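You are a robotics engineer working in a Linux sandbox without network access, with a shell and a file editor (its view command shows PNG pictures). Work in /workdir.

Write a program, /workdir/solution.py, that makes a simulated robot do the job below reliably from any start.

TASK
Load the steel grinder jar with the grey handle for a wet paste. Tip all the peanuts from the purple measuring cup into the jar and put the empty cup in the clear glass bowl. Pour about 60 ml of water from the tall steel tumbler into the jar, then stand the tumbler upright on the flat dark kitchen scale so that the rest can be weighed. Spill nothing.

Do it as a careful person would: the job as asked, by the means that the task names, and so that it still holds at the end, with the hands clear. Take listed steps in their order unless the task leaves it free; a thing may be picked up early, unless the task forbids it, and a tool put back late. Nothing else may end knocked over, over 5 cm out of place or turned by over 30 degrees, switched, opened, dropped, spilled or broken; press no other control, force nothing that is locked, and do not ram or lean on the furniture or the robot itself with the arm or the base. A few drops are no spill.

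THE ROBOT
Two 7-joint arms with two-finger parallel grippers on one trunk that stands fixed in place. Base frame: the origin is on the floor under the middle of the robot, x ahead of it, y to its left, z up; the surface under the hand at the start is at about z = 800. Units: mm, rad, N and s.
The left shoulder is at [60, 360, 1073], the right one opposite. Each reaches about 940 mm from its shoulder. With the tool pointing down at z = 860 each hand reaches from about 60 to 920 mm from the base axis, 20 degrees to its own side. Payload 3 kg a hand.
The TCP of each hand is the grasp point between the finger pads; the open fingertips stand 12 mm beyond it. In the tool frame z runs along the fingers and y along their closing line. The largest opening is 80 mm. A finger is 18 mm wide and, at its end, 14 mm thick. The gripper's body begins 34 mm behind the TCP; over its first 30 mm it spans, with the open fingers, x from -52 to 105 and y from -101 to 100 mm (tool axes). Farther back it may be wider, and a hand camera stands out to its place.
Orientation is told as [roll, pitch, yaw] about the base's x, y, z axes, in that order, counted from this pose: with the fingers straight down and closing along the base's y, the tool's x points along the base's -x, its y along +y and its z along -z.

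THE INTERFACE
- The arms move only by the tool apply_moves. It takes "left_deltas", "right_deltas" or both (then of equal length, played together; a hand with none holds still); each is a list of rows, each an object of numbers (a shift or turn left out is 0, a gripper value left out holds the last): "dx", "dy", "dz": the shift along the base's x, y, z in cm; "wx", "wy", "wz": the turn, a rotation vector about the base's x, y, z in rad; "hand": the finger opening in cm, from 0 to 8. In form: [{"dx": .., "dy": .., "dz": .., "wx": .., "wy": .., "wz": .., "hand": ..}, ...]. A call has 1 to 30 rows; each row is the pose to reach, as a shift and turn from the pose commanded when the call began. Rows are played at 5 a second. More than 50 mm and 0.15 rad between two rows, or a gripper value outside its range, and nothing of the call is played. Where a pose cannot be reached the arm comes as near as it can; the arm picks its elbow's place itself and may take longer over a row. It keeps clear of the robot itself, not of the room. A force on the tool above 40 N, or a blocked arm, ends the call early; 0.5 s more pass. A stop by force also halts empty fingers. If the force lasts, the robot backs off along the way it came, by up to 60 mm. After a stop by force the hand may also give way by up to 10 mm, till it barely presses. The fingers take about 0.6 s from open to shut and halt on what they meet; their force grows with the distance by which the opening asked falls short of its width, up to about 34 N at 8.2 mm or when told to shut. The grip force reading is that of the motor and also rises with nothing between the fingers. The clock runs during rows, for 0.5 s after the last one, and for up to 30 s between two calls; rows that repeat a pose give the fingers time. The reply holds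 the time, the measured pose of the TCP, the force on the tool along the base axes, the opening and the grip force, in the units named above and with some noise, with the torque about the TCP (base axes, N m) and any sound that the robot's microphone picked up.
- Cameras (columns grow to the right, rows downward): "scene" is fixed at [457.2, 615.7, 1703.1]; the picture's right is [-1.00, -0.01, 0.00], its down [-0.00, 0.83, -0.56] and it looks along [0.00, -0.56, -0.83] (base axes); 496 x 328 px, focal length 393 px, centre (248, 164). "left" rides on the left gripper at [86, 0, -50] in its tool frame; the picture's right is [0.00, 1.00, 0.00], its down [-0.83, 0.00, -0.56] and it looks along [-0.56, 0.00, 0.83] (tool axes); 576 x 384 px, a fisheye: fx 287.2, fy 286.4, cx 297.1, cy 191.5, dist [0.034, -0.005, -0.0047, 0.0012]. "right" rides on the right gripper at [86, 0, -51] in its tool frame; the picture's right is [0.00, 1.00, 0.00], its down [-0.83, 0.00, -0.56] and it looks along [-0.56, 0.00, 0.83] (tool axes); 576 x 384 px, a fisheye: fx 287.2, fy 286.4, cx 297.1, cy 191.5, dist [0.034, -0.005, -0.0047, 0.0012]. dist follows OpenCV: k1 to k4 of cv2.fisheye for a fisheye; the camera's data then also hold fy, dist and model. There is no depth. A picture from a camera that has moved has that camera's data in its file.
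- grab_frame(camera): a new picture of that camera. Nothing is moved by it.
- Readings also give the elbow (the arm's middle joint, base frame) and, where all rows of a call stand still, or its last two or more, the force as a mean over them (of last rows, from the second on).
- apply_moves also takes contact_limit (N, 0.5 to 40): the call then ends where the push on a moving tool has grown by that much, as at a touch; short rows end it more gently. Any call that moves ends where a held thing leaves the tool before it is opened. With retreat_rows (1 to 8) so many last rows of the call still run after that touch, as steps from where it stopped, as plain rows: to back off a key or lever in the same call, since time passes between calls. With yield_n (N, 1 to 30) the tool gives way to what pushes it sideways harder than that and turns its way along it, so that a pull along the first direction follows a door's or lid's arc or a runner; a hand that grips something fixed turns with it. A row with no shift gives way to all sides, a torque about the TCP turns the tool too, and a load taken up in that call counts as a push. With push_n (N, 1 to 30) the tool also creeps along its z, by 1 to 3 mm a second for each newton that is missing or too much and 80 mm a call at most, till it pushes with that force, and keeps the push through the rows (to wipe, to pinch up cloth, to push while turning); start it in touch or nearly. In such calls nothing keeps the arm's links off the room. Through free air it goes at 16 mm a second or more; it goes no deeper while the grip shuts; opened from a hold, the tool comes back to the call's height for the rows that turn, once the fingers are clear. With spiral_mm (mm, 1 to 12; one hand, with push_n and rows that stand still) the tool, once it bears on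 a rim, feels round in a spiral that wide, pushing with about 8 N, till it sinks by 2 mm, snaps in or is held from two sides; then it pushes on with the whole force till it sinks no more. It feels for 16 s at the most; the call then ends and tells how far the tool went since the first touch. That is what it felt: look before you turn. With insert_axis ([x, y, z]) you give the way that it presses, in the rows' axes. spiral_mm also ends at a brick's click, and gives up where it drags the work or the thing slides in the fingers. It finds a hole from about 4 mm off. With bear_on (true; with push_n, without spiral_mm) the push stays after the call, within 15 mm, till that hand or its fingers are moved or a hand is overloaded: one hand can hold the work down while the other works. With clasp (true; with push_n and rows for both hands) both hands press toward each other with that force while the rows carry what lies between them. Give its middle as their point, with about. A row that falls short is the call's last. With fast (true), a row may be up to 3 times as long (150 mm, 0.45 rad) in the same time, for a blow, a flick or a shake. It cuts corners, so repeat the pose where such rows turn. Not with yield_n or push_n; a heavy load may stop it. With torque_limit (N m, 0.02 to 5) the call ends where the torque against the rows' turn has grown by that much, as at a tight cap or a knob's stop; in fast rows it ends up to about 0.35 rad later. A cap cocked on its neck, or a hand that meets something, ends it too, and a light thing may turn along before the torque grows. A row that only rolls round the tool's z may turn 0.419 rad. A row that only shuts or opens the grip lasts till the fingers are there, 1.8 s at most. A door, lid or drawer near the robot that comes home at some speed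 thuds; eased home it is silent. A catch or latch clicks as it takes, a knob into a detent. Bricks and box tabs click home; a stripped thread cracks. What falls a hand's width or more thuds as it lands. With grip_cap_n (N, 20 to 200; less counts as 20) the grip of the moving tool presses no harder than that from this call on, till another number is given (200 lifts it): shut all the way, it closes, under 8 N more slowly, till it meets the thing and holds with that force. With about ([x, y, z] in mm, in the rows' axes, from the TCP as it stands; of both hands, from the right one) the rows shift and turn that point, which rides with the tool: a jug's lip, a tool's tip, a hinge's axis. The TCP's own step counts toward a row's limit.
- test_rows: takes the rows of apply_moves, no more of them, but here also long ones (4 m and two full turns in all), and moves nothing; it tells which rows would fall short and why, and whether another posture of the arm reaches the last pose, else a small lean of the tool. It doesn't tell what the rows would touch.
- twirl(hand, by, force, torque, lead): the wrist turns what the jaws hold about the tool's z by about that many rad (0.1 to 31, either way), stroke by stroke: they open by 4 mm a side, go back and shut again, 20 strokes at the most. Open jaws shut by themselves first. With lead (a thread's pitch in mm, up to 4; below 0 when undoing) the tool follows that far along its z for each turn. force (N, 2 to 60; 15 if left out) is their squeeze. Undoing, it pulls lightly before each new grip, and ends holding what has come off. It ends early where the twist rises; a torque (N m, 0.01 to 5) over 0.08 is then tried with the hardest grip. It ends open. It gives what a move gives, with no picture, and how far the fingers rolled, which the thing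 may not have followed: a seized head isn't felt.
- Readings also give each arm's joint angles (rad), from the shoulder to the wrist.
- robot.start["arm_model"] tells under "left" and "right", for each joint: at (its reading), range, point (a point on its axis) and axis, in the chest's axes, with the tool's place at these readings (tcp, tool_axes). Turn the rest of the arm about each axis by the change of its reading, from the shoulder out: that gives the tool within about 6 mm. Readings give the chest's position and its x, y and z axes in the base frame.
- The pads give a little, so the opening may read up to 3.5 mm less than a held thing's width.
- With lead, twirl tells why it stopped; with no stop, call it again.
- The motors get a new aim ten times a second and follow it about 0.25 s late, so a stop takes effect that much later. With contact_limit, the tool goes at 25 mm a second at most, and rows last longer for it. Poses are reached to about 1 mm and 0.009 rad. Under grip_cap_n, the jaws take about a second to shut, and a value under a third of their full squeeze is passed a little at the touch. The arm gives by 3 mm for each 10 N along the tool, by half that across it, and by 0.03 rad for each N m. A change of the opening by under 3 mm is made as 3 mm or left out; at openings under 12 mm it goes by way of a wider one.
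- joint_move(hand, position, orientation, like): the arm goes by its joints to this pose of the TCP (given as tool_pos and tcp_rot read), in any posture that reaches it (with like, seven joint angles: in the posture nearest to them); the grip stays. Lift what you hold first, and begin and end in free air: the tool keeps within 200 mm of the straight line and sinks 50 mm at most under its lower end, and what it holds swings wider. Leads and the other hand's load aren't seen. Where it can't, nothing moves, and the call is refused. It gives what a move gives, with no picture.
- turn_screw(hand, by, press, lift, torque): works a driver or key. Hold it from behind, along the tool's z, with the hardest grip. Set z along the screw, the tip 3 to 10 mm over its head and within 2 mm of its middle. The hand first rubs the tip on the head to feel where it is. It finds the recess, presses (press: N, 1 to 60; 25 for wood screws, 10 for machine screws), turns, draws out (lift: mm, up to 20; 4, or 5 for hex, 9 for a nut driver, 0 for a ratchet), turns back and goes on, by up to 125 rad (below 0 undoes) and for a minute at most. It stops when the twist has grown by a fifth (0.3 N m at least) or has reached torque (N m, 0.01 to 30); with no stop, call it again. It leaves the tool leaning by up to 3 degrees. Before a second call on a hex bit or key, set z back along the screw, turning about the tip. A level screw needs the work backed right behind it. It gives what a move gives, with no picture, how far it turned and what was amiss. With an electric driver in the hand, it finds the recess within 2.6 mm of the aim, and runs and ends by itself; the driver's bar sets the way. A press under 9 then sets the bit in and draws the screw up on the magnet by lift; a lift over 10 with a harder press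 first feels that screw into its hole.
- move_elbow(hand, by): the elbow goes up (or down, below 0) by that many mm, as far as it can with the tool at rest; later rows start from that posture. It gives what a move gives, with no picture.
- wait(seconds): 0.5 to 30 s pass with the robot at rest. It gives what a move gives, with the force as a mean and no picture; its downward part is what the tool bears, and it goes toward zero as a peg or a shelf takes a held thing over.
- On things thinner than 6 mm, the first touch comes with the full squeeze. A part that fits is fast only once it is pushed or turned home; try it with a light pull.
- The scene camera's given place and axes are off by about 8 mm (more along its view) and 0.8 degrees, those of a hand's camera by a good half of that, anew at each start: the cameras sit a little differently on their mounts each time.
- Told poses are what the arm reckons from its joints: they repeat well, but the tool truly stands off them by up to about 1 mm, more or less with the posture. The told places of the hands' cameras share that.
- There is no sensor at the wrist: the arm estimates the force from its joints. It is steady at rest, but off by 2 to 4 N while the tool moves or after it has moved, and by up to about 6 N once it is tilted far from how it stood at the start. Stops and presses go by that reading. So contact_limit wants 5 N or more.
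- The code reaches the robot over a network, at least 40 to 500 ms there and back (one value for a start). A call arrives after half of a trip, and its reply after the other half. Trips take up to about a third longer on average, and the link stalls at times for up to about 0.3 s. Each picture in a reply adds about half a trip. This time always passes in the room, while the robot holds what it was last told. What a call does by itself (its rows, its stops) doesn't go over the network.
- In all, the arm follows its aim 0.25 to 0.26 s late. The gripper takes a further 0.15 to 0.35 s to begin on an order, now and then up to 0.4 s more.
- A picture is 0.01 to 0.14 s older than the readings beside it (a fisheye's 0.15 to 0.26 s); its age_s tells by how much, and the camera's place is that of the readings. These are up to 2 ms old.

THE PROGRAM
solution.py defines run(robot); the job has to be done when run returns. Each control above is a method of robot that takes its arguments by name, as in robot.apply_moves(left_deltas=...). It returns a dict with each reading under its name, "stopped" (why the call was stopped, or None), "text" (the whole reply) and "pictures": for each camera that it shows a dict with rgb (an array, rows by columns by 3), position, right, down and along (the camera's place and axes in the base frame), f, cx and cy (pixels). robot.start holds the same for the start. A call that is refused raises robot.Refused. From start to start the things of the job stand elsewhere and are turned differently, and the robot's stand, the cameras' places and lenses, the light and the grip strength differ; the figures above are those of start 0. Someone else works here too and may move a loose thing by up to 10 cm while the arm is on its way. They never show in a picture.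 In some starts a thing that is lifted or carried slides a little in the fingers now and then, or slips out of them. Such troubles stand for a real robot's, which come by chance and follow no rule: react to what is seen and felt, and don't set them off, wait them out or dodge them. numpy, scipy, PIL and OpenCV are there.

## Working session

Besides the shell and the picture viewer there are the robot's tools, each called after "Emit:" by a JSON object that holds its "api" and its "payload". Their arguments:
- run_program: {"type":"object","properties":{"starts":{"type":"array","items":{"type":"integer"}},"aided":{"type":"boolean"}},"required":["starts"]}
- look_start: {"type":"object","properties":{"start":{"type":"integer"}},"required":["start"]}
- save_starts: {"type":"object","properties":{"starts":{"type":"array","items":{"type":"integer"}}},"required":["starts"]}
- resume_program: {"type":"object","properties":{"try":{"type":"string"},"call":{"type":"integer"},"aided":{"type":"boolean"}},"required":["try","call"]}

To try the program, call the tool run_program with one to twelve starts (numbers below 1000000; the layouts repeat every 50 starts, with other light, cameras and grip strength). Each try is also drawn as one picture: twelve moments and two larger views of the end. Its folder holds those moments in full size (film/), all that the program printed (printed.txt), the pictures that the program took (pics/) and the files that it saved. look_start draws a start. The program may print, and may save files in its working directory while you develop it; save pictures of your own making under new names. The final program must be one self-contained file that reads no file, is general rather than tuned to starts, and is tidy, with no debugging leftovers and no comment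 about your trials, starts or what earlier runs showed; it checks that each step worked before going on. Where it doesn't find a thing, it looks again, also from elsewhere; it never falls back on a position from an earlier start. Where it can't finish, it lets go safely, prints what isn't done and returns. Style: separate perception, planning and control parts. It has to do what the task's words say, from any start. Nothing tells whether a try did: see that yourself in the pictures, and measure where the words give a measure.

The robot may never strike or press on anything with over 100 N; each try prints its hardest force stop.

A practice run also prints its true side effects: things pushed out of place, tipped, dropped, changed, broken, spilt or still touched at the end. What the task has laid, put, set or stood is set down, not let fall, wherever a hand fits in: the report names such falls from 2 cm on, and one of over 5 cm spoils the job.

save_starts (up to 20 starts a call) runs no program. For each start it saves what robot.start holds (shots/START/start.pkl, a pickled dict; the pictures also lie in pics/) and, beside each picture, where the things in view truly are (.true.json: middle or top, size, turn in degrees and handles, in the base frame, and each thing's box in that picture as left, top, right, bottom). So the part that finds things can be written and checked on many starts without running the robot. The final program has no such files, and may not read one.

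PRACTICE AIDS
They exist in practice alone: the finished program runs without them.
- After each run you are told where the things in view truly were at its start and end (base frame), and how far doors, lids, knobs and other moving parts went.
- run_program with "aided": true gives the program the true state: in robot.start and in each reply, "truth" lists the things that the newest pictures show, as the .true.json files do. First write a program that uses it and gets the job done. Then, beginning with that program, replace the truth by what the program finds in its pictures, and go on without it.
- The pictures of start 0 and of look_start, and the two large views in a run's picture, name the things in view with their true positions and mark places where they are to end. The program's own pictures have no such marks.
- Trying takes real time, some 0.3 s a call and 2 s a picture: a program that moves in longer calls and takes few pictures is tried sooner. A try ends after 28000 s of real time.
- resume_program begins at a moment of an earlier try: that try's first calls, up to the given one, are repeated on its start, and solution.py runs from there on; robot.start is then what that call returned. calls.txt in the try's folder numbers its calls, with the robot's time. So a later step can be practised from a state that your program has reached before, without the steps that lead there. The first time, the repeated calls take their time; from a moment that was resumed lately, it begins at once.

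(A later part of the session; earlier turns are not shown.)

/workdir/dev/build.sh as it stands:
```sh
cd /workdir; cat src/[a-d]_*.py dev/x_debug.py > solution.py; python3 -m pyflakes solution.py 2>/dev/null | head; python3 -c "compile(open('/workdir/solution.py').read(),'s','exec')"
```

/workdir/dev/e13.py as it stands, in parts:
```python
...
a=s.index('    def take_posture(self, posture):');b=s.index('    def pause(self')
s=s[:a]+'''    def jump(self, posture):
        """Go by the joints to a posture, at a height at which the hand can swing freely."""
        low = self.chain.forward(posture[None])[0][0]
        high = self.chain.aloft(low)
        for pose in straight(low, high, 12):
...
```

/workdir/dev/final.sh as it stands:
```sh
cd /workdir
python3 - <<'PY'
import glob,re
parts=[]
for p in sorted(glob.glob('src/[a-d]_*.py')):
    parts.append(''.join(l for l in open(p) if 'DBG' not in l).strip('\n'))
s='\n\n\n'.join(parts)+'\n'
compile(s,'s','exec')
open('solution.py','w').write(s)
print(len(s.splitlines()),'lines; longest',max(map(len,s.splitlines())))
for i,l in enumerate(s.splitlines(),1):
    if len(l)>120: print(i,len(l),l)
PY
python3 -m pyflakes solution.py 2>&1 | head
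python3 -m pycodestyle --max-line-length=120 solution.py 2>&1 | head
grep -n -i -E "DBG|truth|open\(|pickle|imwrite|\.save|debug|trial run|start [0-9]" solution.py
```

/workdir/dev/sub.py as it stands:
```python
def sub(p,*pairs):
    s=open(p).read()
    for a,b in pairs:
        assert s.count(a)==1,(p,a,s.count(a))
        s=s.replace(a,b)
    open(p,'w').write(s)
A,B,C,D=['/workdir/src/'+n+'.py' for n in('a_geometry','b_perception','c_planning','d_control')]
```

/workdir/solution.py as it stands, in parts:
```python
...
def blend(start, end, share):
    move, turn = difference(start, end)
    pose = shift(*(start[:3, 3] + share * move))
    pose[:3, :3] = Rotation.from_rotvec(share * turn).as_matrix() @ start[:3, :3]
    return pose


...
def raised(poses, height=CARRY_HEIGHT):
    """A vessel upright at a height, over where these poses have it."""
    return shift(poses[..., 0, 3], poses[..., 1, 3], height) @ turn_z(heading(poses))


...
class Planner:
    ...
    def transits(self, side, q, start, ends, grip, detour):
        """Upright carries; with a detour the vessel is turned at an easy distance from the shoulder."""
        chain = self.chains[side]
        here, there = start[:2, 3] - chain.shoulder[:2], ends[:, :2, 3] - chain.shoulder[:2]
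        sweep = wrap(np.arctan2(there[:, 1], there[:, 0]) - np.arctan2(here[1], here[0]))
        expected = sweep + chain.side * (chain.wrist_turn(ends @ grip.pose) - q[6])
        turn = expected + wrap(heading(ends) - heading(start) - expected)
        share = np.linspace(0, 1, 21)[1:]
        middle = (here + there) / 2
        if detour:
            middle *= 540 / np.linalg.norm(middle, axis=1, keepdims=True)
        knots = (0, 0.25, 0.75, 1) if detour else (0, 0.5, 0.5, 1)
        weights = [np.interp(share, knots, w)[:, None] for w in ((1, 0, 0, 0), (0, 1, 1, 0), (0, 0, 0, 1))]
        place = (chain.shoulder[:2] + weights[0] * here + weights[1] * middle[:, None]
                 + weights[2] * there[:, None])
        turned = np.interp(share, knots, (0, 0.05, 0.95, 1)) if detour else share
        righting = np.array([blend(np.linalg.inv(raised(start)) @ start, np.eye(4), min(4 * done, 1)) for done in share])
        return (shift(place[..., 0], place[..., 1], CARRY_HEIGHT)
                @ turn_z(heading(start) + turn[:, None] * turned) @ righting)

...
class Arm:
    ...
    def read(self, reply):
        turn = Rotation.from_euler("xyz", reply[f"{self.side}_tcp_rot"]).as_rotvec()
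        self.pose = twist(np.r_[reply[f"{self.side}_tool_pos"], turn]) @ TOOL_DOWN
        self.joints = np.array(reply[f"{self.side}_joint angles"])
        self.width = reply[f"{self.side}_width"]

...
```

```bash
cd /workdir/dev && python3 - <<'EOF'
from sub import *
sub(C,('''        righting = np.array([blend(np.linalg.inv(raised(start)) @ start, np.eye(4), min(4 * done, 1)) for done in share])
''','''        lean = np.linalg.inv(raised(start)) @ start
        righting = np.array([blend(lean, np.eye(4), min(4 * done, 1)) for done in share])
'''))
EOF
sh /workdir/dev/final.sh 2>&1 | grep -v "No module"
cd /workdir; python3 - <<'EOF'
import ast,re,collections
s=open('solution.py').read()
t=ast.parse(s)
names=collections.Counter(re.findall(r'[A-Za-z_][A-Za-z_0-9]*',s))
defs=[]
for n in ast.walk(t):
    if isinstance(n,(ast.FunctionDef,ast.ClassDef)): defs.append(n.name)
    elif isinstance(n,(ast.Import,ast.ImportFrom)): defs+= [a.asname or a.name for a in n.names]
    elif isinstance(n,ast.Name) and isinstance(n.ctx,ast.Store): defs.append(n.id)
    elif isinstance(n,ast.Attribute) and isinstance(n.ctx,ast.Store): defs.append(n.attr)
print('once:',[d for d in set(defs) if names[d]<2])
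# unused locals / args
for f in ast.walk(t):
    if isinstance(f,ast.FunctionDef):
        loads={n.id for n in ast.walk(f) if isinstance(n,ast.Name) and isinstance(n.ctx,ast.Load)}
        stores={n.id for n in ast.walk(f) if isinstance(n,ast.Name) and isinstance(n.ctx,ast.Store)}|{a.arg for a in f.args.args}
        u=stores-loads-{'_','self'}
        if u: print(f.name,u)
EOF
cat dev/x_debug.py; ls runs | tail -30
```

```text
1593 lines; longest 120
once: ['run']


# ---------------------------------------------------------------- practice-only recording
import pickle,sys,time,traceback
np.set_printoptions(precision=2,suppress=True,linewidth=220)
REC=[];TR={};LOG=open('log.txt','w');NOW=[0]
def log(*a): print('%6.1f'%NOW[0],*a,file=LOG,flush=True)
def fmt(x):
    if isinstance(x,np.ndarray) and x.shape==(4,4): return '<%.1f %.1f %.1f yaw %.1f tilt %.1f>'%(*x[:3,3],heading(x)/DEG,np.arccos(np.clip(x[2,2],-1,1))/DEG*(1 if x[2,0]<=0 else -1))
    if isinstance(x,(tuple,list)): return '('+', '.join(map(fmt,x))+')'
    if isinstance(x,(float,np.floating)): return '%.2f'%x
    if isinstance(x,Grip): return 'Grip L%.0f lean%.0f'%(-x.pose[0,3],np.arccos(-x.pose[2,2])/DEG)
    if isinstance(x,Pick): return 'Pick %s %.1f %s %s %s'%(x.side,x.cost,fmt(x.vessel),fmt(x.grip),x.posture)
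    if isinstance(x,Route): return 'Route %.1f %s %s'%(x.cost,fmt(x.way if x.way.ndim==2 else np.r_[x.way[:3]/DEG,x.way[9:].mean()]),x.posture)
    return str(x)
def traced(f,n):
    def g(*a,**k):
        top=sys._getframe(1).f_code.co_name not in('rehearse','best_pick','measure_water')
        if top: DBG.clear()
        r=f(*a,**k)
        if top: log(n,[x for x in a if isinstance(x,str)],fmt(r),fmt(DBG),'rel '+fmt(np.linalg.inv(a[2])@r) if n=='held_pose' and r is not None else '')
        return r
    return g
for n in('locate','confirm','held_pose','measure_water','peanuts_show','cup_shows_in','calibrate'): globals()[n]=traced(globals()[n],n)
for n in('best_pick','route'): setattr(Planner,n,traced(getattr(Planner,n),n))
class Spy:
    def __init__(s,r): s.r=r;s.start=r.start;s.Refused=r.Refused
    def __getattr__(s,n):
        def call(**k):
            rep=getattr(s.r,n)(**k);NOW[0]=rep.get('time_s',NOW[0])
            f=sys._getframe(1);a=f.f_locals.get('self');names=[]
            while f and f.f_code.co_name not in('work','advance','run'): names.append(f.f_code.co_name);f=f.f_back
            if n=='grab_frame':
                TR.update({t['name']:t for t in rep.get('truth',[])})
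                REC.append(dict(tag='s' if names[1]=='survey' else names[1],side=a.side,picture=rep['pictures'][a.side],tool=a.pose,width=a.width,truth=dict(TR),mount=a.mount,things=dict(JOB[0].things),grip=JOB[0].grip and JOB[0].grip.pose,name=JOB[0].name))
                log('PIC',len(REC)-1,names[1:],*[(t['centre'],t['yaw'],t['tilt']) for t in rep.get('truth',[]) if JOB[0].name in t['name'].split()])
            elif n!='wait':
                d=a.side
                log(' ','<'.join(x for x in names if x not in('play','move','carry','<genexpr>')),d[0],rep[d+'_tool_pos'],'w',rep[d+'_width'],'F',rep[d+'_contact_force'],'q',np.array(rep[d+'_joint angles']),rep['stopped'] or '',*[l[:300] for l in rep['text'].split('\n') if 'reach' in l or 'sound' in l or 'heard' in l])
            return rep
        return call
JOB=[];_init=Job.__init__
def init(s,r): _init(s,r);JOB.append(s)
Job.__init__=init
_run=run
def run(robot):
    t0=time.time()
    try: _run(Spy(robot))
    finally:
        pickle.dump(REC,open('rec.pkl','wb'));log('real',time.time()-t0)
INS=[]
def inspect(job,raw,scale=False):
    job.change_to('left');a=job.arm
    P=[shift(650,y,TABLE+300)@turn_z(-90*DEG)@leaning(34*DEG) for y in (270,30,-170)]
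    a.take_posture(a.chain.solve(P[0][None])[0][0])
    if scale: P.append(shift(*np.maximum(job.things['scale'][:2,3]-[75,0],[330,0]),TABLE+200)@turn_z(-90*DEG)@leaning(34*DEG))
    for p in P:
        a.move([p],BRISK);a.read(raw.wait(seconds=0.7));INS.append(dict(picture=raw.grab_frame(camera='left')['pictures']['left'],tool=a.pose,width=a.width,mount=a.mount))
        pickle.dump(INS,open('ins.pkl','wb'))
_survey=Job.survey
def survey(self):
    _survey(self)
    if not INS: inspect(self,self.arm.robot.r)
Job.survey=survey
_finish=Job.finish
def finish(self):
    _finish(self)
    try: inspect(self,self.arm.robot.r,True);self.arm.take_posture(self.arm.chain.rest)
    except Exception as e: log('inspect failed',e)
Job.finish=finish
025_start6
025_start8
026_start105
026_start53
026_start6
026_start62
027_start157
027_start200
027_start201
027_start202
027_start203
027_start204
027_start205
027_start206
027_start207
027_start208
027_start209
027_start210
028_start203
028_start211
028_start212
028_start213
028_start214
028_start215
028_start216
028_start217
028_start218
028_start219
028_start252
028_start258
```

Emit:
{"api": "run_program", "payload": {"starts": [301,302]}}

```text
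start 301: the program ran to its end; ended at 265 s after 105 calls; force stops 0; side effects: none; picture: runs/029_start301/film.png
truly, at the start (base frame, mm): measuring cup middle [384.0, 9.0, 817.0], turned -100.0 degrees; grinder jar middle [716.0, 128.0, 856.0], turned -48.0 degrees; glass mixing bowl middle [378.0, -222.0, 844.0], turned 4.0 degrees; water tumbler middle [545.0, 99.0, 848.0], turned 101.0 degrees; kitchen scale pan top [428.0, 350.0, 818.0], turned -90.0 degrees; coconut slice middle [679.0, -89.0, 811.0], turned -102.0 degrees; tablespoon middle [671.0, -145.0, 809.0], turned -101.0 degrees; coconut slice middle [690.0, -90.0, 808.0], turned -101.0 degrees; coconut slice middle [674.0, -78.0, 806.0], turned -101.0 degrees; lid latch middle [667.0, 182.0, 904.0], slid to 0.0 (shut 0.0, open 9.0); kitchen scale middle [410.0, 350.0, 809.0], turned -90.0 degrees; grinder jar lid middle [645.0, 385.0, 823.0], turned -90.0 degrees; jar spindle middle [731.0, 111.0, 831.0], turned to -0.0 degrees (shut 0.0, open 360.0)
truly, at the end (base frame, mm): measuring cup middle [390.0, -216.0, 824.0], turned 41.0 degrees; grinder jar middle [716.0, 128.0, 856.0], turned -48.0 degrees; glass mixing bowl middle [378.0, -222.0, 844.0], turned 4.0 degrees; water tumbler middle [422.0, 350.0, 866.0], turned 132.0 degrees; kitchen scale pan top [428.0, 350.0, 818.0], turned -90.0 degrees
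truly, parts that move: lid latch slides from 0 (shut) to 9 (open) mm: 0 at the start, 0 to 0 on the way, 0 at the end; jar spindle turns from 0 (shut) to 360 (open) degrees: -0 at the start, -0.2 to -0 on the way, -0.2 at the end; pulse button slides from 0 (shut) to 4 (open) mm: -0 at the start, -0 to -0 on the way, -0 at the end; kitchen scale tare button slides from 0 (shut) to 2 (open) mm: -0 at the start, -0 to -0 on the way, -0 at the end; speed dial turns from 0 (shut) to 135 (open) degrees: 0 at the start, 0 to 0 on the way, 0 at the end
Poured 61 ml of water.
The job is done.

start 302: the program ran to its end; ended at 340 s after 128 calls; force stops 0; side effects: none; picture: runs/029_start302/film.png
truly, at the start (base frame, mm): measuring cup middle [453.0, -201.0, 817.0], turned -1.0 degrees; grinder jar middle [701.0, 63.0, 856.0], turned -138.0 degrees; glass mixing bowl middle [341.0, -430.0, 844.0], turned 87.0 degrees; water tumbler middle [293.0, 85.0, 848.0], turned -82.0 degrees; kitchen scale pan top [428.0, 250.0, 818.0], turned -90.0 degrees; lid latch middle [755.0, 112.0, 904.0], slid to 0.0 (shut 0.0, open 9.0); tablespoon middle [671.0, -245.0, 809.0], turned -101.0 degrees; dough ball middle [605.0, -510.0, 816.0]; coconut slice middle [679.0, -189.0, 811.0], turned -102.0 degrees; jar spindle middle [684.0, 48.0, 831.0], turned to -0.0 degrees (shut 0.0, open 360.0); coconut slice middle [690.0, -189.0, 808.0], turned -101.0 degrees; coconut slice middle [674.0, -178.0, 806.0], turned -101.0 degrees; kitchen scale middle [410.0, 250.0, 809.0], turned -90.0 degrees; grinder jar lid middle [645.0, 285.0, 823.0], turned -90.0 degrees
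truly, at the end (base frame, mm): measuring cup middle [358.0, -438.0, 826.0], turned 10.0 degrees; grinder jar middle [701.0, 63.0, 856.0], turned -138.0 degrees; glass mixing bowl middle [341.0, -430.0, 844.0], turned 87.0 degrees; water tumbler middle [425.0, 249.0, 866.0], turned -60.0 degrees; kitchen scale pan top [428.0, 250.0, 818.0], turned -90.0 degrees
truly, parts that move: lid latch slides from 0 (shut) to 9 (open) mm: 0 at the start, 0 to 0 on the way, 0 at the end; jar spindle turns from 0 (shut) to 360 (open) degrees: -0 at the start, -0 to -0 on the way, -0 at the end; kitchen scale tare button slides from 0 (shut) to 2 (open) mm: -0 at the start, -0 to -0 on the way, -0 at the end; pulse button slides from 0 (shut) to 4 (open) mm: -0 at the start, -0 to -0 on the way, -0 at the end; speed dial turns from 0 (shut) to 135 (open) degrees: 0 at the start, 0 to 0 on the way, 0 at the end
Trying anew: the cup has slid.
Trying anew: there are still peanuts in the cup.
Trying anew: the tumbler has slid.
Poured 55 ml of water.
The job is done.
```

View /workdir/runs/029_start302/film.png

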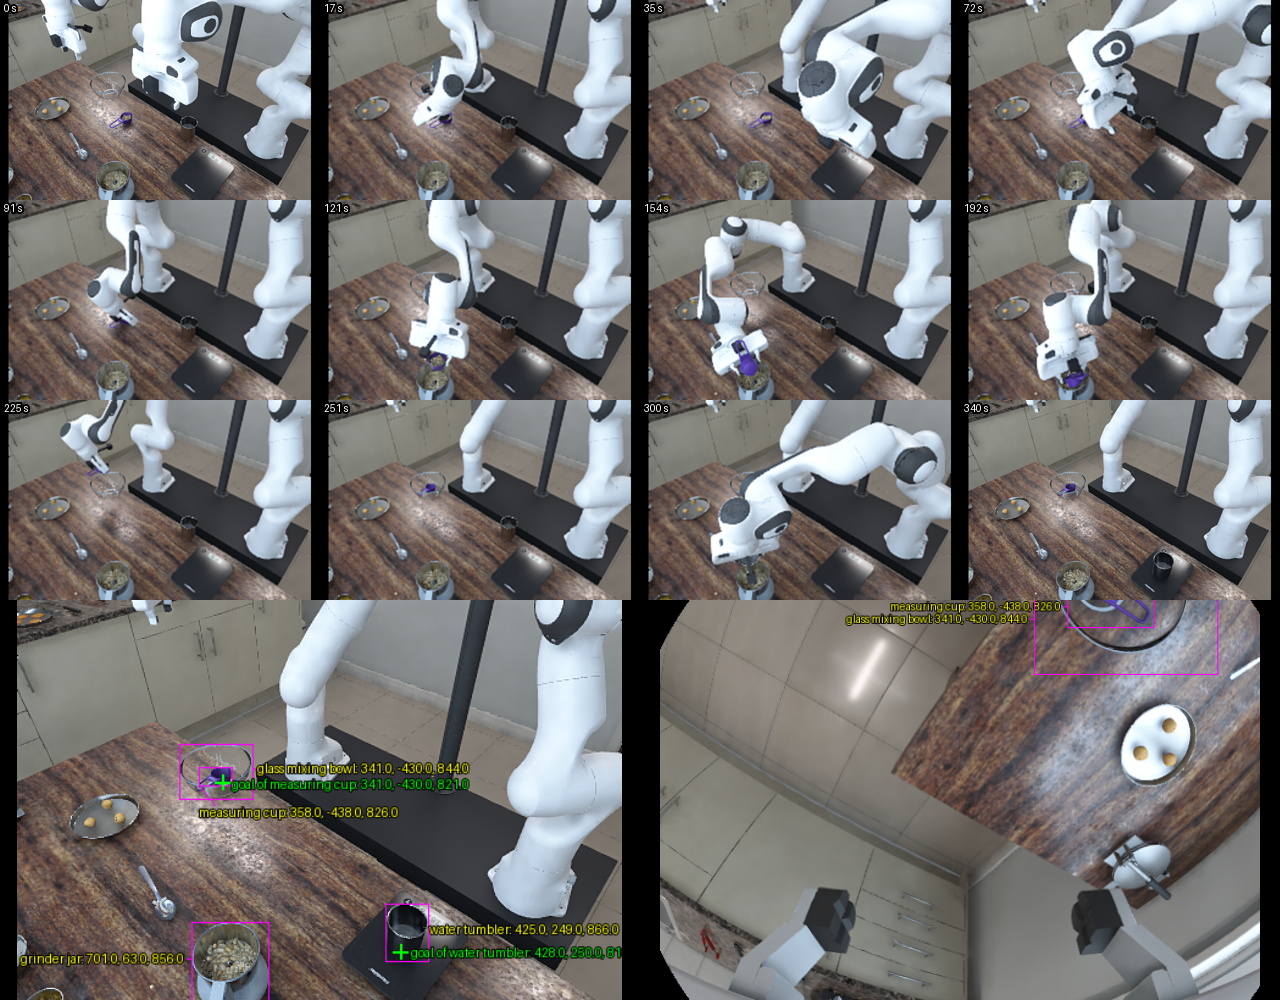

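```bash
cd /workdir/runs/029_start302; ls . film pics | head -120; python3 -c "
from PIL import Image;import glob
for f in sorted(glob.glob('film/*'))[:20]: print(f,Image.open(f).size if f.endswith('png') or f.endswith('jpg') else '')"; cat ../../dev/sp.py
```

```text
.:
calls.txt
film
film.png
pics
printed.txt
solution.py

film:
00_0s.png
01_17s.png
02_35s.png
03_72s.png
04_91s.png
05_121s.png
06_154s.png
07_192s.png
08_225s.png
09_251s.png
10_300s.png
11_340s.png

pics:
000_left.json
000_left.png
000_right.json
000_right.png
000_scene.json
000_scene.png
005_right.json
005_right.png
009_right.json
009_right.png
013_right.json
013_right.png
019_left.json
019_left.png
024_left.json
024_left.png
028_left.json
028_left.png
036_right.json
036_right.png
040_right.json
040_right.png
052_right.json
052_right.png
058_right.json
058_right.png
063_right.json
063_right.png
071_right.json
071_right.png
077_right.json
077_right.png
082_right.json
082_right.png
090_right.json
090_right.png
096_right.json
096_right.png
099_right.json
099_right.png
106_right.json
106_right.png
114_left.json
114_left.png
117_left.json
117_left.png
126_left.json
126_left.png
131_left.json
131_left.png
133_left.json
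133_left.png
137_left.json
137_left.png
141_left.json
141_left.png
146_left.json
146_left.png
149_left.json
149_left.png
155_left.json
155_left.png
film/00_0s.png (640, 400)
film/01_17s.png (640, 400)
film/02_35s.png (640, 400)
film/03_72s.png (640, 400)
film/04_91s.png (640, 400)
film/05_121s.png (640, 400)
film/06_154s.png (640, 400)
film/07_192s.png (640, 400)
film/08_225s.png (640, 400)
film/09_251s.png (640, 400)
film/10_300s.png (640, 400)
film/11_340s.png (640, 400)
"before/after difference on the table's plane: crops of every new speck, and the scale's display"
from lib import *
import re
rows=[]
for d in sorted(sum((glob.glob(f'/workdir/runs/{a}*') for a in sys.argv[1:]),[])):
    try: R=pickle.load(open(d+'/ins.pkl','rb'))
    except Exception as e: print(d,e);continue
    if len(R)<6: print(d,'incomplete');continue
    V=[mkview(r,r['mount']) for r in R];I=[np.asarray(r['picture']['rgb'],np.uint8)[...,::-1].copy() for r in R]
    crops=[]
    for k in range(3):
        va,vb=V[k],V[k+3]
        px=np.stack(np.meshgrid(np.arange(576.),np.arange(384.)),-1)
        P=np.c_[vb.on_table(px.reshape(-1,2)),np.full(576*384,TABLE)].reshape(384,576,3)
        mp=va.project(P).astype(np.float32)
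        A=cv2.remap(I[k],mp,None,cv2.INTER_CUBIC)
        a,b=[blur(x.mean(-1),0.9) for x in (A,I[k+3])]
        ok=ndimage.minimum_filter((vb.clear>.9)&(cv2.remap(va.clear,mp,None,1)>.9),13)
        # brighter than anything near it before
        df=np.log(b+20)-np.log(ndimage.maximum_filter(a,3)+20);d0=np.log(b+20)-np.log(a+20)
        df-=cv2.resize(ndimage.median_filter(d0[::2,::2],11),(576,384));df*=ok
        lab,n=ndimage.label(ndimage.binary_dilation(df>.07,iterations=2))
        for j,sl in enumerate(ndimage.find_objects(lab)):
            m=lab[sl]==j+1;size=(df[sl]*m>.07).sum();pk=(df[sl]*m).max()
            if max(m.shape)>30 or size<3 or pk<.12: continue
            y,x=[(s.start+s.stop)//2 for s in sl]
            around=np.abs(d0[max(y-12,0):y+12,max(x-12,0):x+12]);busy=np.percentile(around-np.median(around),85)
            if busy>.12: continue
            pk/=1+(np.log(a[max(y-5,0):y+6,max(x-5,0):x+6]+20).std()/.1)**4
            cr=lambda im:cv2.resize(cv2.getRectSubPix(im,(28,28),(x,y)),(56,56),interpolation=cv2.INTER_CUBIC)
            crops.append((pk*min(size,20),np.vstack([cr(A),cr(I[k+3])]),(k,*P[y,x,:2].astype(int).tolist())))
    crops.sort(key=lambda c:-c[0])
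    row=np.zeros((116,580,3),np.uint8)
    if len(I)>6:
        T=truth_things(rec(d.split('/')[-1])[-1]['truth']).get('scale',rec(d.split('/')[-1])[-1]['things']['scale'])
        G=apply(T,plane_grid((-110,-37),(-54,38),18,.5))[::-1,::-1]
        row[:112,:150]=cv2.remap(I[6],V[6].project(G).astype(np.float32),None,cv2.INTER_CUBIC)[:112,:150]
    for i,c in enumerate(crops[:7]): row[:112,155+i*60:211+i*60]=c[1]
    cv2.putText(row,d.split('/')[-1],(2,12),0,.45,(0,255,255),1)
    rows.append(row);L=open(d+'/log.txt').read()
    print(d.split('/')[-1],[re.sub(r'\s+',' ',x) for x in re.findall(r"route \['.*Route \S+ \[([^\]]*)\]",L)],re.findall(r'measure_water.*?>, ([\d.]+)',L),[c[2] for c in crops[:3]])
if len(rows)%2: rows.append(rows[0]*0)
cv2.imwrite('/tmp/m1.png',np.vstack([np.hstack(rows[i:i+2]) for i in range(0,len(rows),2)]))
```

```bash
cd /workdir && cat > dev/sheet.py <<'EOF'
"all hand-camera pictures of a try after the survey"
import sys,glob,cv2,numpy as np,os
d=glob.glob(f'/workdir/runs/{sys.argv[1]}')[0]
fs=[f for f in sorted(glob.glob(d+'/pics/*.png')) if not os.path.basename(f).startswith('000')][6:]
if len(sys.argv)>2: fs=[f for f in fs if os.path.basename(f)[:3] in sys.argv[2:]]
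n=4 if len(fs)>9 else 3 if len(fs)>4 else 2
w=1600//n if n>2 else 760;h=w*2//3
ims=[]
for f in fs:
    im=cv2.resize(cv2.imread(f),(w,h),interpolation=cv2.INTER_AREA if w<576 else cv2.INTER_CUBIC);cv2.putText(im,os.path.basename(f)[:-4],(2,14),0,.5,(0,255,255),1);ims.append(im)
while len(ims)%n: ims.append(ims[0]*0)
cv2.imwrite('/tmp/m1.png',np.vstack([np.hstack(ims[i:i+n]) for i in range(0,len(ims),n)]))
EOF
python3 dev/sheet.py 029_start302; head -c 1500 runs/029_start302/calls.txt; cat runs/029_start302/pics/155_left.json
```

```text
1 3.1 s joint_move
2 5.6 s joint_move
3 7.1 s wait
4 7.3 s grab_frame
5 10.6 s apply_moves
6 12.0 s wait
7 12.2 s grab_frame
8 15.9 s apply_moves
9 17.4 s wait
10 17.6 s grab_frame
11 21.3 s apply_moves
12 24.2 s joint_move
13 27.7 s joint_move
14 29.1 s wait
15 29.3 s grab_frame
16 33.4 s apply_moves
17 34.8 s wait
18 35.1 s grab_frame
19 38.8 s apply_moves
20 40.2 s wait
21 40.4 s grab_frame
22 72.4 s apply_moves
23 75.4 s joint_move
24 78.4 s joint_move
25 80.4 s apply_moves
26 81.9 s wait
27 82.1 s grab_frame
28 84.2 s apply_moves
29 85.7 s wait
30 85.9 s grab_frame
31 87.6 s apply_moves
32 90.5 s apply_moves
33 92.6 s apply_moves
34 95.7 s apply_moves
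35 113.2 s apply_moves
36 119.1 s apply_moves
37 120.5 s wait
38 120.8 s grab_frame
39 122.7 s wait
40 124.1 s apply_moves
41 135.0 s apply_moves
42 136.4 s wait
43 136.7 s grab_frame
44 141.1 s apply_moves
45 145.2 s apply_moves
46 146.6 s wait
47 146.9 s grab_frame
48 153.7 s apply_moves
49 155.8 s apply_moves
50 160.7 s apply_moves
51 165.4 s apply_moves
52 166.8 s wait
53 167.0 s grab_frame
54 168.9 s wait
55 170.4 s apply_moves
56 181.6 s apply_moves
57 183.0 s wait
58 183.2 s grab_frame
59 187.6 s apply_moves
60 191.7 s apply_moves
61 193.1 s wait
62 193.4 s grab_frame
63 200.2 s apply_moves
64 202.1 s apply_moves
65 206.8 s apply_moves
66 211.5 s apply_moves
67 212.9 s wait
68 213.2 s grab_frame
69 214.7 s apply_moves
70 219.8 s apply_moves
71 224.7 s apply_moves
72 226.2 s wait
73 226.4 s grab_frame
74 229.1 s apply{"position": [412.9, 295.9, 1110.6], "right": [0.9665, 0.2563, -0.0043], "down": [0.2563, -0.9656, 0.0437], "along": [0.0071, -0.0433, -0.999], "f": 287.2, "cx": 297.1, "cy": 191.5, "fy": 286.4, "dist": [0.034, -0.005, -0.0047, 0.0012], "model": "fisheye", "age_s": 0.228}
```

View /tmp/m1.png

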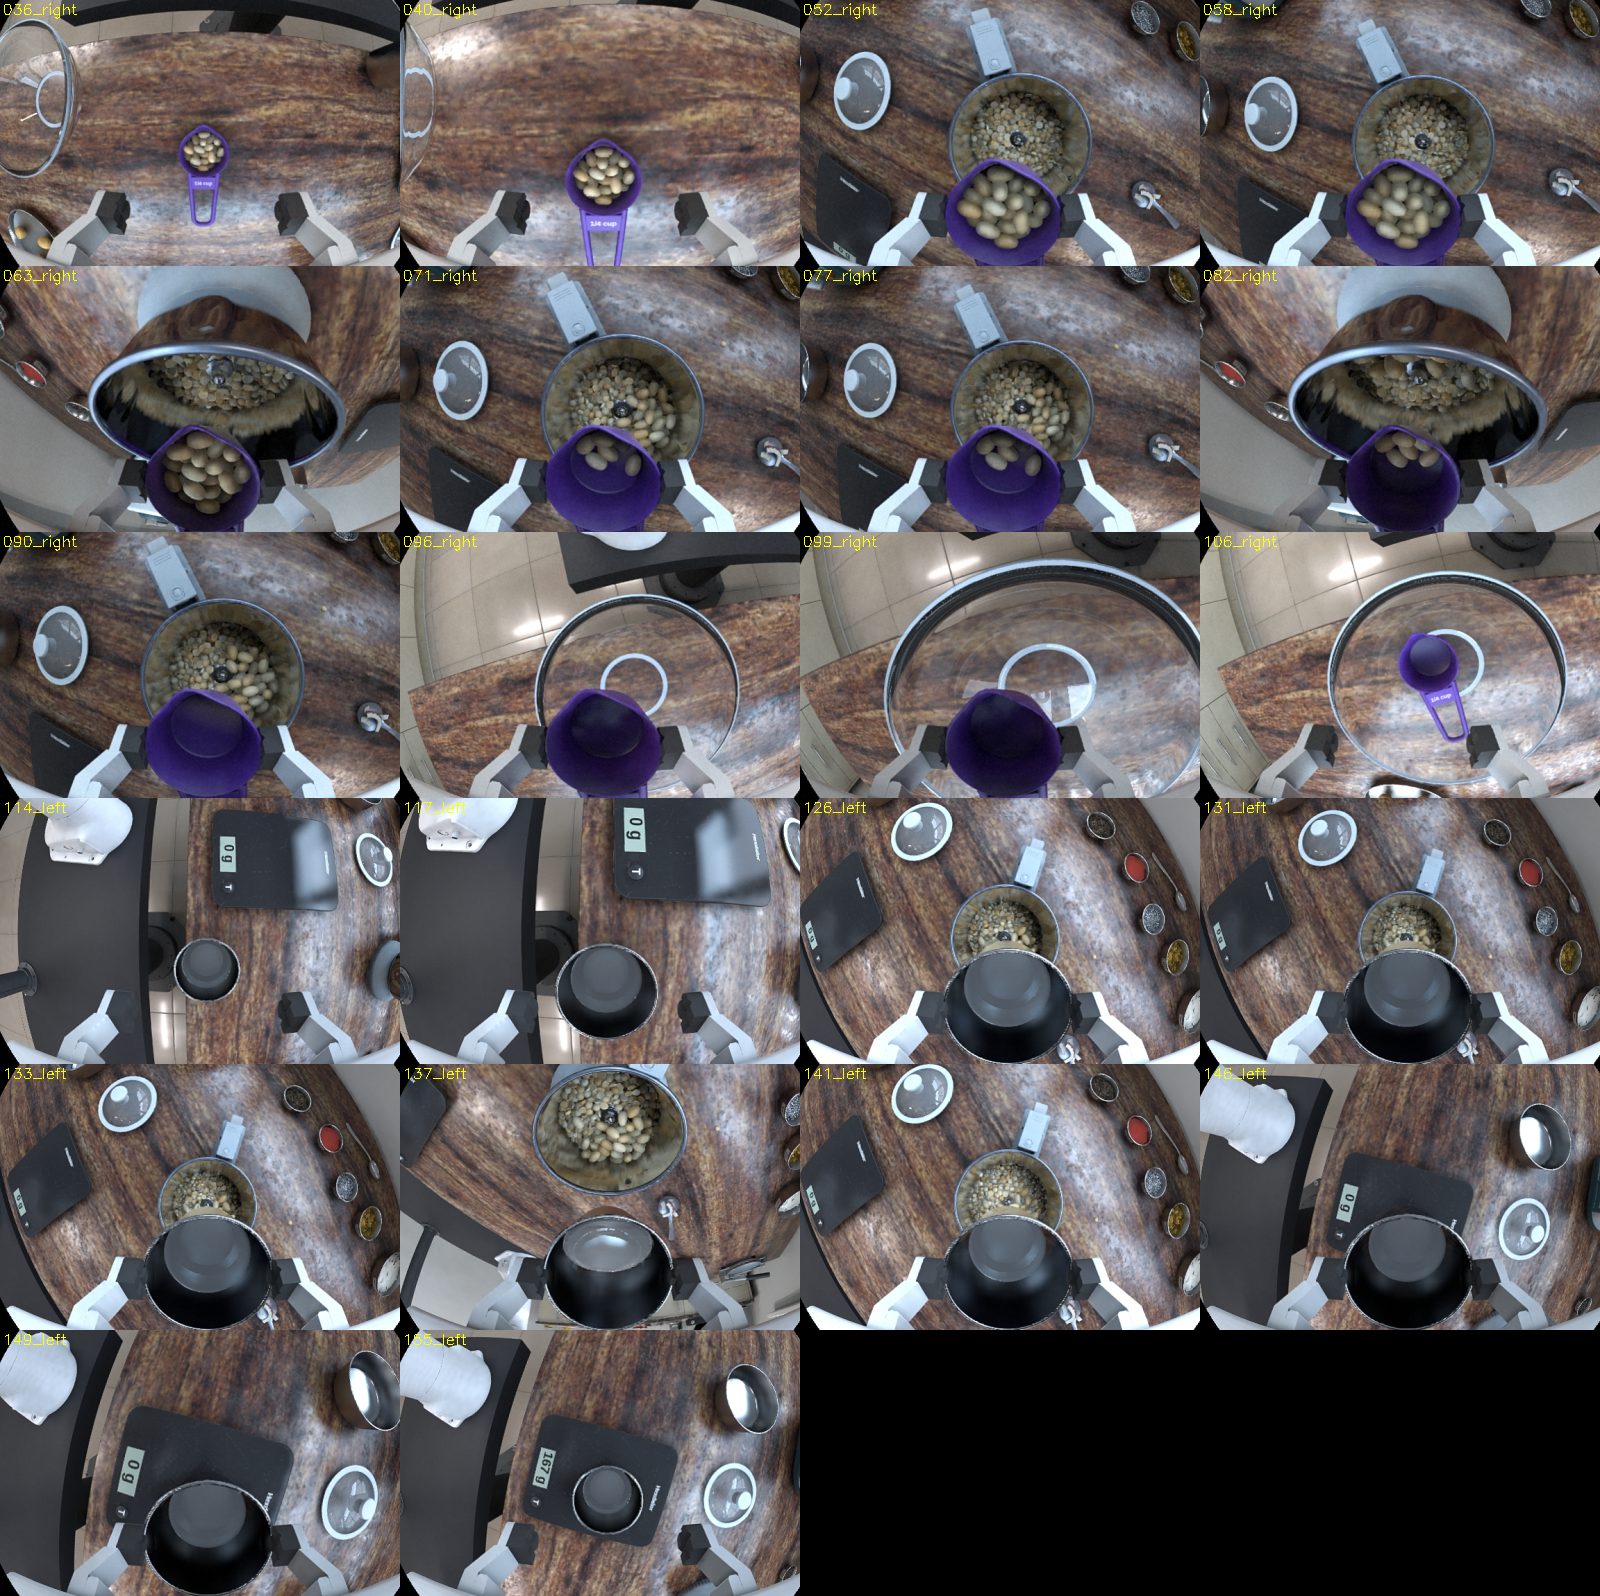

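```bash
cd /workdir; ls -lt dev | head -40; for r in $(ls runs | cut -c1-3 | sort -u); do d=$(ls -d runs/${r}_* | head -1); echo "$r n=$(ls -d runs/${r}_* | wc -l) $(grep -h '"cup": \[(0, 0' $d/solution.py | grep -v '33, 35' | cut -c1-140) | $(grep -h 'safe, full' $d/solution.py | tail -1 | tr -s ' ')"; done; grep -il "spil" runs/*/printed.txt | head; python3 -c "import mujoco" 
```

```text
total 292
-rw-r--r-- 1 agent agent  726 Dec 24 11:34 sheet.py
-rw-r--r-- 1 agent agent  619 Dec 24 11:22 final.sh
-rw-r--r-- 1 agent agent  482 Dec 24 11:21 t44.py
-rw-r--r-- 1 agent agent 1826 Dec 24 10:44 e13.py
-rw-r--r-- 1 agent agent  445 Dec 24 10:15 e12.py
-rw-r--r-- 1 agent agent  491 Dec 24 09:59 y_wall.py
-rw-r--r-- 1 agent agent  579 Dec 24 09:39 t43.py
-rw-r--r-- 1 agent agent 1575 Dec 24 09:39 t41.py
-rw-r--r-- 1 agent agent  728 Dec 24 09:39 t40.py
-rw-r--r-- 1 agent agent 2321 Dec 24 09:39 tp.py
-rw-r--r-- 1 agent agent 3883 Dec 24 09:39 e11.py
-rw-r--r-- 1 agent agent  353 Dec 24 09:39 t42.py
-rw-r--r-- 1 agent agent  142 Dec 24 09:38 e10.py
-rw-r--r-- 1 agent agent 4008 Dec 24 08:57 x_debug.py
-rw-r--r-- 1 agent agent 9294 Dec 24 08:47 e9.py
-rw-r--r-- 1 agent agent  772 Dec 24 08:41 t38.py
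-rw-r--r-- 1 agent agent 2806 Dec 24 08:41 lib.py
-rw-r--r-- 1 agent agent 2921 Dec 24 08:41 e8.py
-rw-r--r-- 1 agent agent 1972 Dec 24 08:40 t37.py
-rw-r--r-- 1 agent agent  344 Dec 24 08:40 t36.py
-rw-r--r-- 1 agent agent  629 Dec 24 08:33 t35.py
-rw-r--r-- 1 agent agent  184 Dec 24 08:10 e7.py
-rw-r--r-- 1 agent agent 1208 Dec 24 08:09 t34.py
-rw-r--r-- 1 agent agent  845 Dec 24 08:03 e6.py
-rw-r--r-- 1 agent agent  615 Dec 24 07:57 t33.py
-rw-r--r-- 1 agent agent  147 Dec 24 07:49 e5.py
-rw-r--r-- 1 agent agent  298 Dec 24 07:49 t32.py
-rw-r--r-- 1 agent agent 2788 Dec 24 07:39 sp.py
-rw-r--r-- 1 agent agent  357 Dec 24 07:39 e4.py
-rw-r--r-- 1 agent agent  692 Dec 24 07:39 t31.py
-rw-r--r-- 1 agent agent  573 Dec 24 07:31 e3.py
-rw-r--r-- 1 agent agent  128 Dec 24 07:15 y_cuponly.py
-rw-r--r-- 1 agent agent 1276 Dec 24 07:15 e2.py
-rw-r--r-- 1 agent agent  357 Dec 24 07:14 t30.py
-rw-r--r-- 1 agent agent 2888 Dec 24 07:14 e1.py
-rw-r--r-- 1 agent agent 1053 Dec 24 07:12 t25.py
-rw-r--r-- 1 agent agent  929 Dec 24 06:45 x_watch.py
-rw-r--r-- 1 agent agent  114 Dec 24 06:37 lg.sh
-rw-r--r-- 1 agent agent  255 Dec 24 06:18 sub.py
002 n=1  | 
003 n=1  | 
004 n=1  | 
005 n=1  | 
006 n=1  | 
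007 n=1  | 
008 n=1  | 
009 n=8  | 
010 n=3  |  self.tilt(way, safe, full, (8, 2.8 * DEG))
011 n=2  |  self.tilt(way, safe, full, (8, 2.8 * DEG))
012 n=8  |  self.tilt(way, safe, full, (8, 2.8 * DEG))
013 n=8  |  self.tilt(way, safe, full, (8, 2.8 * DEG))
014 n=1  |  self.tilt(way, safe, full, (8, 2.8 * DEG))
015 n=1  |  self.tilt(way, safe, full, (8, 2.8 * DEG))
016 n=6  |  self.tilt(way, safe, full, (8, 2.8 * DEG))
017 n=1  |  self.tilt(way, safe, full, (8, 2.8 * DEG))
018 n=1  |  self.tilt(way, safe, full, (8, 2.8 * DEG))
019 n=8  |  self.tilt(way, safe, full, (8, 2.8 * DEG))
020 n=6     "cup": [(0, 0, 49), (31, 6, 35), (62, 10, -21), (72, 6, -21), (103, 4, -14), (114, 4, -6), (124, 4, 6)], |  self.tilt(way, safe, full, TRICKLE)
021 n=8     "cup": [(0, 0, 49), (31, 6, 35), (62, 10, -21), (72, 6, -21), (103, 4, -14), (114, 4, -6), (124, 4, 6)], |  self.tilt(way, safe, full, TRICKLE)
022 n=10     "cup": [(0, 0, 49), (30, 6, 35), (60, 10, -20), (70, 6, -21), (100, 4, -15), (110, 4, -10), (120, 4, 0)], |  self.tilt(way, safe, full, TRICKLE)
025 n=10     "cup": [(0, 0, 49), (30, 6, 35), (60, 10, -20), (70, 6, -21), (100, 4, -15), (110, 4, -10), (120, 4, 0)], |  self.tilt(way, safe, full, SLOW)
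026 n=4     "cup": [(0, 0, 49), (30, 6, 35), (60, 10, -20), (70, 6, -21), (100, 4, -15), (110, 4, -10), (120, 4, 0)], |  self.tilt(way, safe, full, SLOW)
027 n=12     "cup": [(0, 0, 49), (30, 6, 35), (60, 10, -20), (70, 6, -21), (100, 4, -15), (110, 4, -10), (120, 4, 0)], |  self.tilt(way, safe, full, SLOW)
028 n=12     "cup": [(0, 0, 49), (30, 6, 35), (60, 10, -20), (70, 6, -21), (100, 4, -15), (110, 4, -10), (120, 4, 0)], |  self.tilt(way, safe, full, SLOW)
029 n=2     "cup": [(0, 0, 49), (30, 6, 35), (60, 10, -20), (70, 6, -21), (100, 4, -15), (110, 4, -10), (120, 4, 0)], |  self.tilt(way, safe, full, SLOW)
```

```bash
cd /workdir/dev; cat y_cuponly.py; cp ../solution.py /workdir/dev/solution_clean_v1.py; python3 sp.py 027 028 | cut -c1-200
```

```text
_pick=Job.pick_up
def pick_up(self):
    if self.name=='tumbler': raise Failure('cup only')
    _pick(self)
Job.pick_up=pick_up
027_start157 ['240. 0. 100. 0.', '255. -20. 100. 3.93', '330. 0. 0. 0.'] ['156.77', '96.60'] [(2, 483, -150), (1, 484, -149), (1, 1018, 106)]
027_start200 ['105. 0. 0. 0.', '60. 0. 0. 0.'] ['159.78', '102.76'] [(1, 578, -81), (1, 537, -93), (2, 539, -42)]
027_start201 [' 255. 20. -100. 5.', ' 255. 20. -100. 5.', '60. 0. 0. 0.'] ['155.79', '96.18'] [(0, 872, 38), (1, 870, 42), (0, 532, 111)]
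027_start202 [' 255. 0. -100. 5.', ' 255. 0. -100. 10.', ' 255. 0. -100. 10.', '60. 0. 0. 0.71'] ['153.90', '93.31'] [(1, 650, -20), (2, 650, -20), (2, 487, -200)]
027_start203 ['105. 0. 100. 6.07', '255. 0. 0. 0.'] ['156.90', '97.43'] [(0, 874, 95), (1, 768, 71), (1, 988, -7)]
027_start204 ['105. 0. 0. 0.', '60. 0. 0. 0.'] ['159.15', '101.19'] [(2, 588, -116), (0, 699, 47), (0, 664, 95)]
027_start205 ['105. 0. 100. 1.43', '75. 20. 0. 0.', '75. 20. 0. 0.'] ['151.96', '94.87'] [(0, 366, 402), (2, 498, -130), (0, 365, 274)]
027_start206 [' 255. 0. -100. 0.71', '60. 40. 0. 0.'] ['149.91', '86.33'] [(0, 668, -17), (1, 669, -15), (2, 668, -15)]
027_start207 ['240. 0. 100. 0.', '330. 0. 0. 0.'] ['158.00', '97.65'] [(0, 630, 248), (2, 677, 7), (2, 374, -521)]
027_start208 ['240. 20. 100. 26.07', '60. 0. 0. 0.'] ['156.85', '96.35'] [(0, 441, -42), (1, 751, 134), (1, 488, -51)]
027_start209 ['120. 0. 100. 0.', '60. 20. 0. 0.'] ['149.63', '87.69'] [(2, 376, -333), (2, 585, -7), (1, 1000, 11)]
027_start210 ['120. 0. 0. 0.', '105. 0. 0. 5.', '60. 0. 0. 0.'] ['156.49', '97.42'] [(1, 754, 94), (0, 754, 92), (2, 355, -282)]
028_start203 ['105. 0. 100. 6.07', '255. 0. 0. 0.'] ['157.31', '99.63'] [(1, 992, 152), (0, 974, 397), (2, 955, -461)]
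028_start211 [' 240. 0. -100. 4.29', '300. -20. 0. 0.'] ['150.01', '89.29'] [(1, 654, 172), (1, 628, 214), (2, 344, -509)]
028_start212 ['105. 0. 100. 2.86', '75. 20. 0. 0.'] ['156.17', '95.76'] [(2, 755, -72), (1, 755, -75), (2, 450, -361)]
028_start213 ['120. -20. 100. 10.', '60. 0. 0. 0.71'] ['156.65', '97.97'] [(1, 883, -7), (0, 924, 100), (1, 776, 127)]
028_start214 ['120. 20. 100. 9.29', '60. 0. 0. 0.'] ['156.77', '97.12'] [(1, 673, -71), (2, 673, -71), (0, 538, 309)]
028_start215 ['105. 0. 100. 4.29', '60. 0. 0. 0.'] ['155.68', '96.16'] [(0, 374, -63), (1, 474, -7), (0, 659, 300)]
028_start216 ['120. 0. 100. 0.', '60. 0. 0. 0.'] ['155.99', '98.93'] [(2, 321, -340), (1, 941, 9), (0, 608, 334)]
028_start217 ['105. 0. 100. 0.', '105. 0. 100. 0.', '300. 0. 0. 0.'] ['156.40', '99.39'] [(2, 533, -225), (1, 532, -226), (0, 564, 117)]
028_start218 [' 120. 20. -100. 10.36', ' 135. 0. -100. 14.64', ' 120. 0. -100. 14.64', '75. 0. 0. 0.'] ['156.22', '107.18', '91.58'] [(0, 1028, 296), (0, 612, -31), (2, 609, -27)]
028_start219 [' 120. 0. -100. 4.29', '75. 0. 0. 0.'] ['156.73', '100.92'] [(1, 518, 219), (0, 569, 189), (0, 749, 162)]
028_start252 [' 255. 0. -100. 5.', ' 255. 0. -100. 5.', '60. 0. 0. 0.71'] ['156.97', '102.32'] [(0, 947, 133), (2, 486, -201), (1, 688, 135)]
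028_start258 ['240. 0. 100. 4.29', '60. 0. 0. 0.'] ['159.36', '100.18'] [(1, 1039, 49), (1, 988, -47), (0, 441, -37)]
```

View /tmp/m1.png

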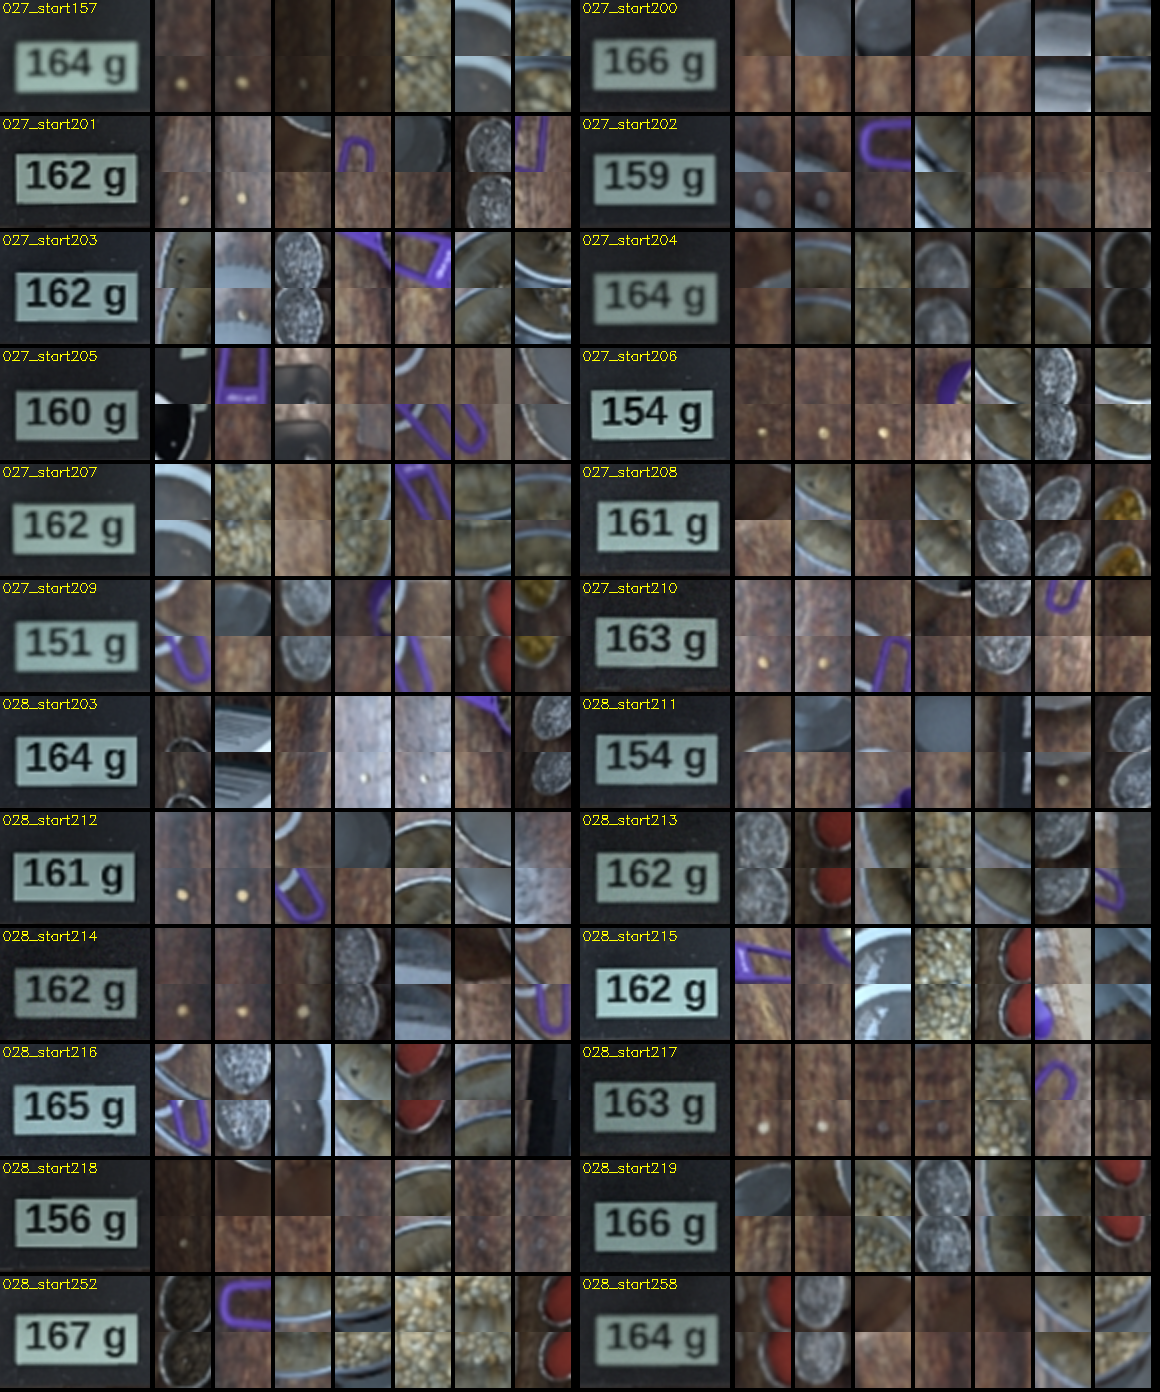

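```bash
cd /workdir; sh dev/build.sh; cat dev/y_cuponly.py >> solution.py; sed -i 's/self.tilt(way, safe, full, SLOW)/self.tilt(way, safe, full, (30, 0.145))/' solution.py; grep -n "safe, full" solution.py
```

```text
1467:        safe, full = SWING_TILT["cup"], FULL_TILT["cup"]
1470:        self.tilt(way, safe, full, (30, 0.145))
```

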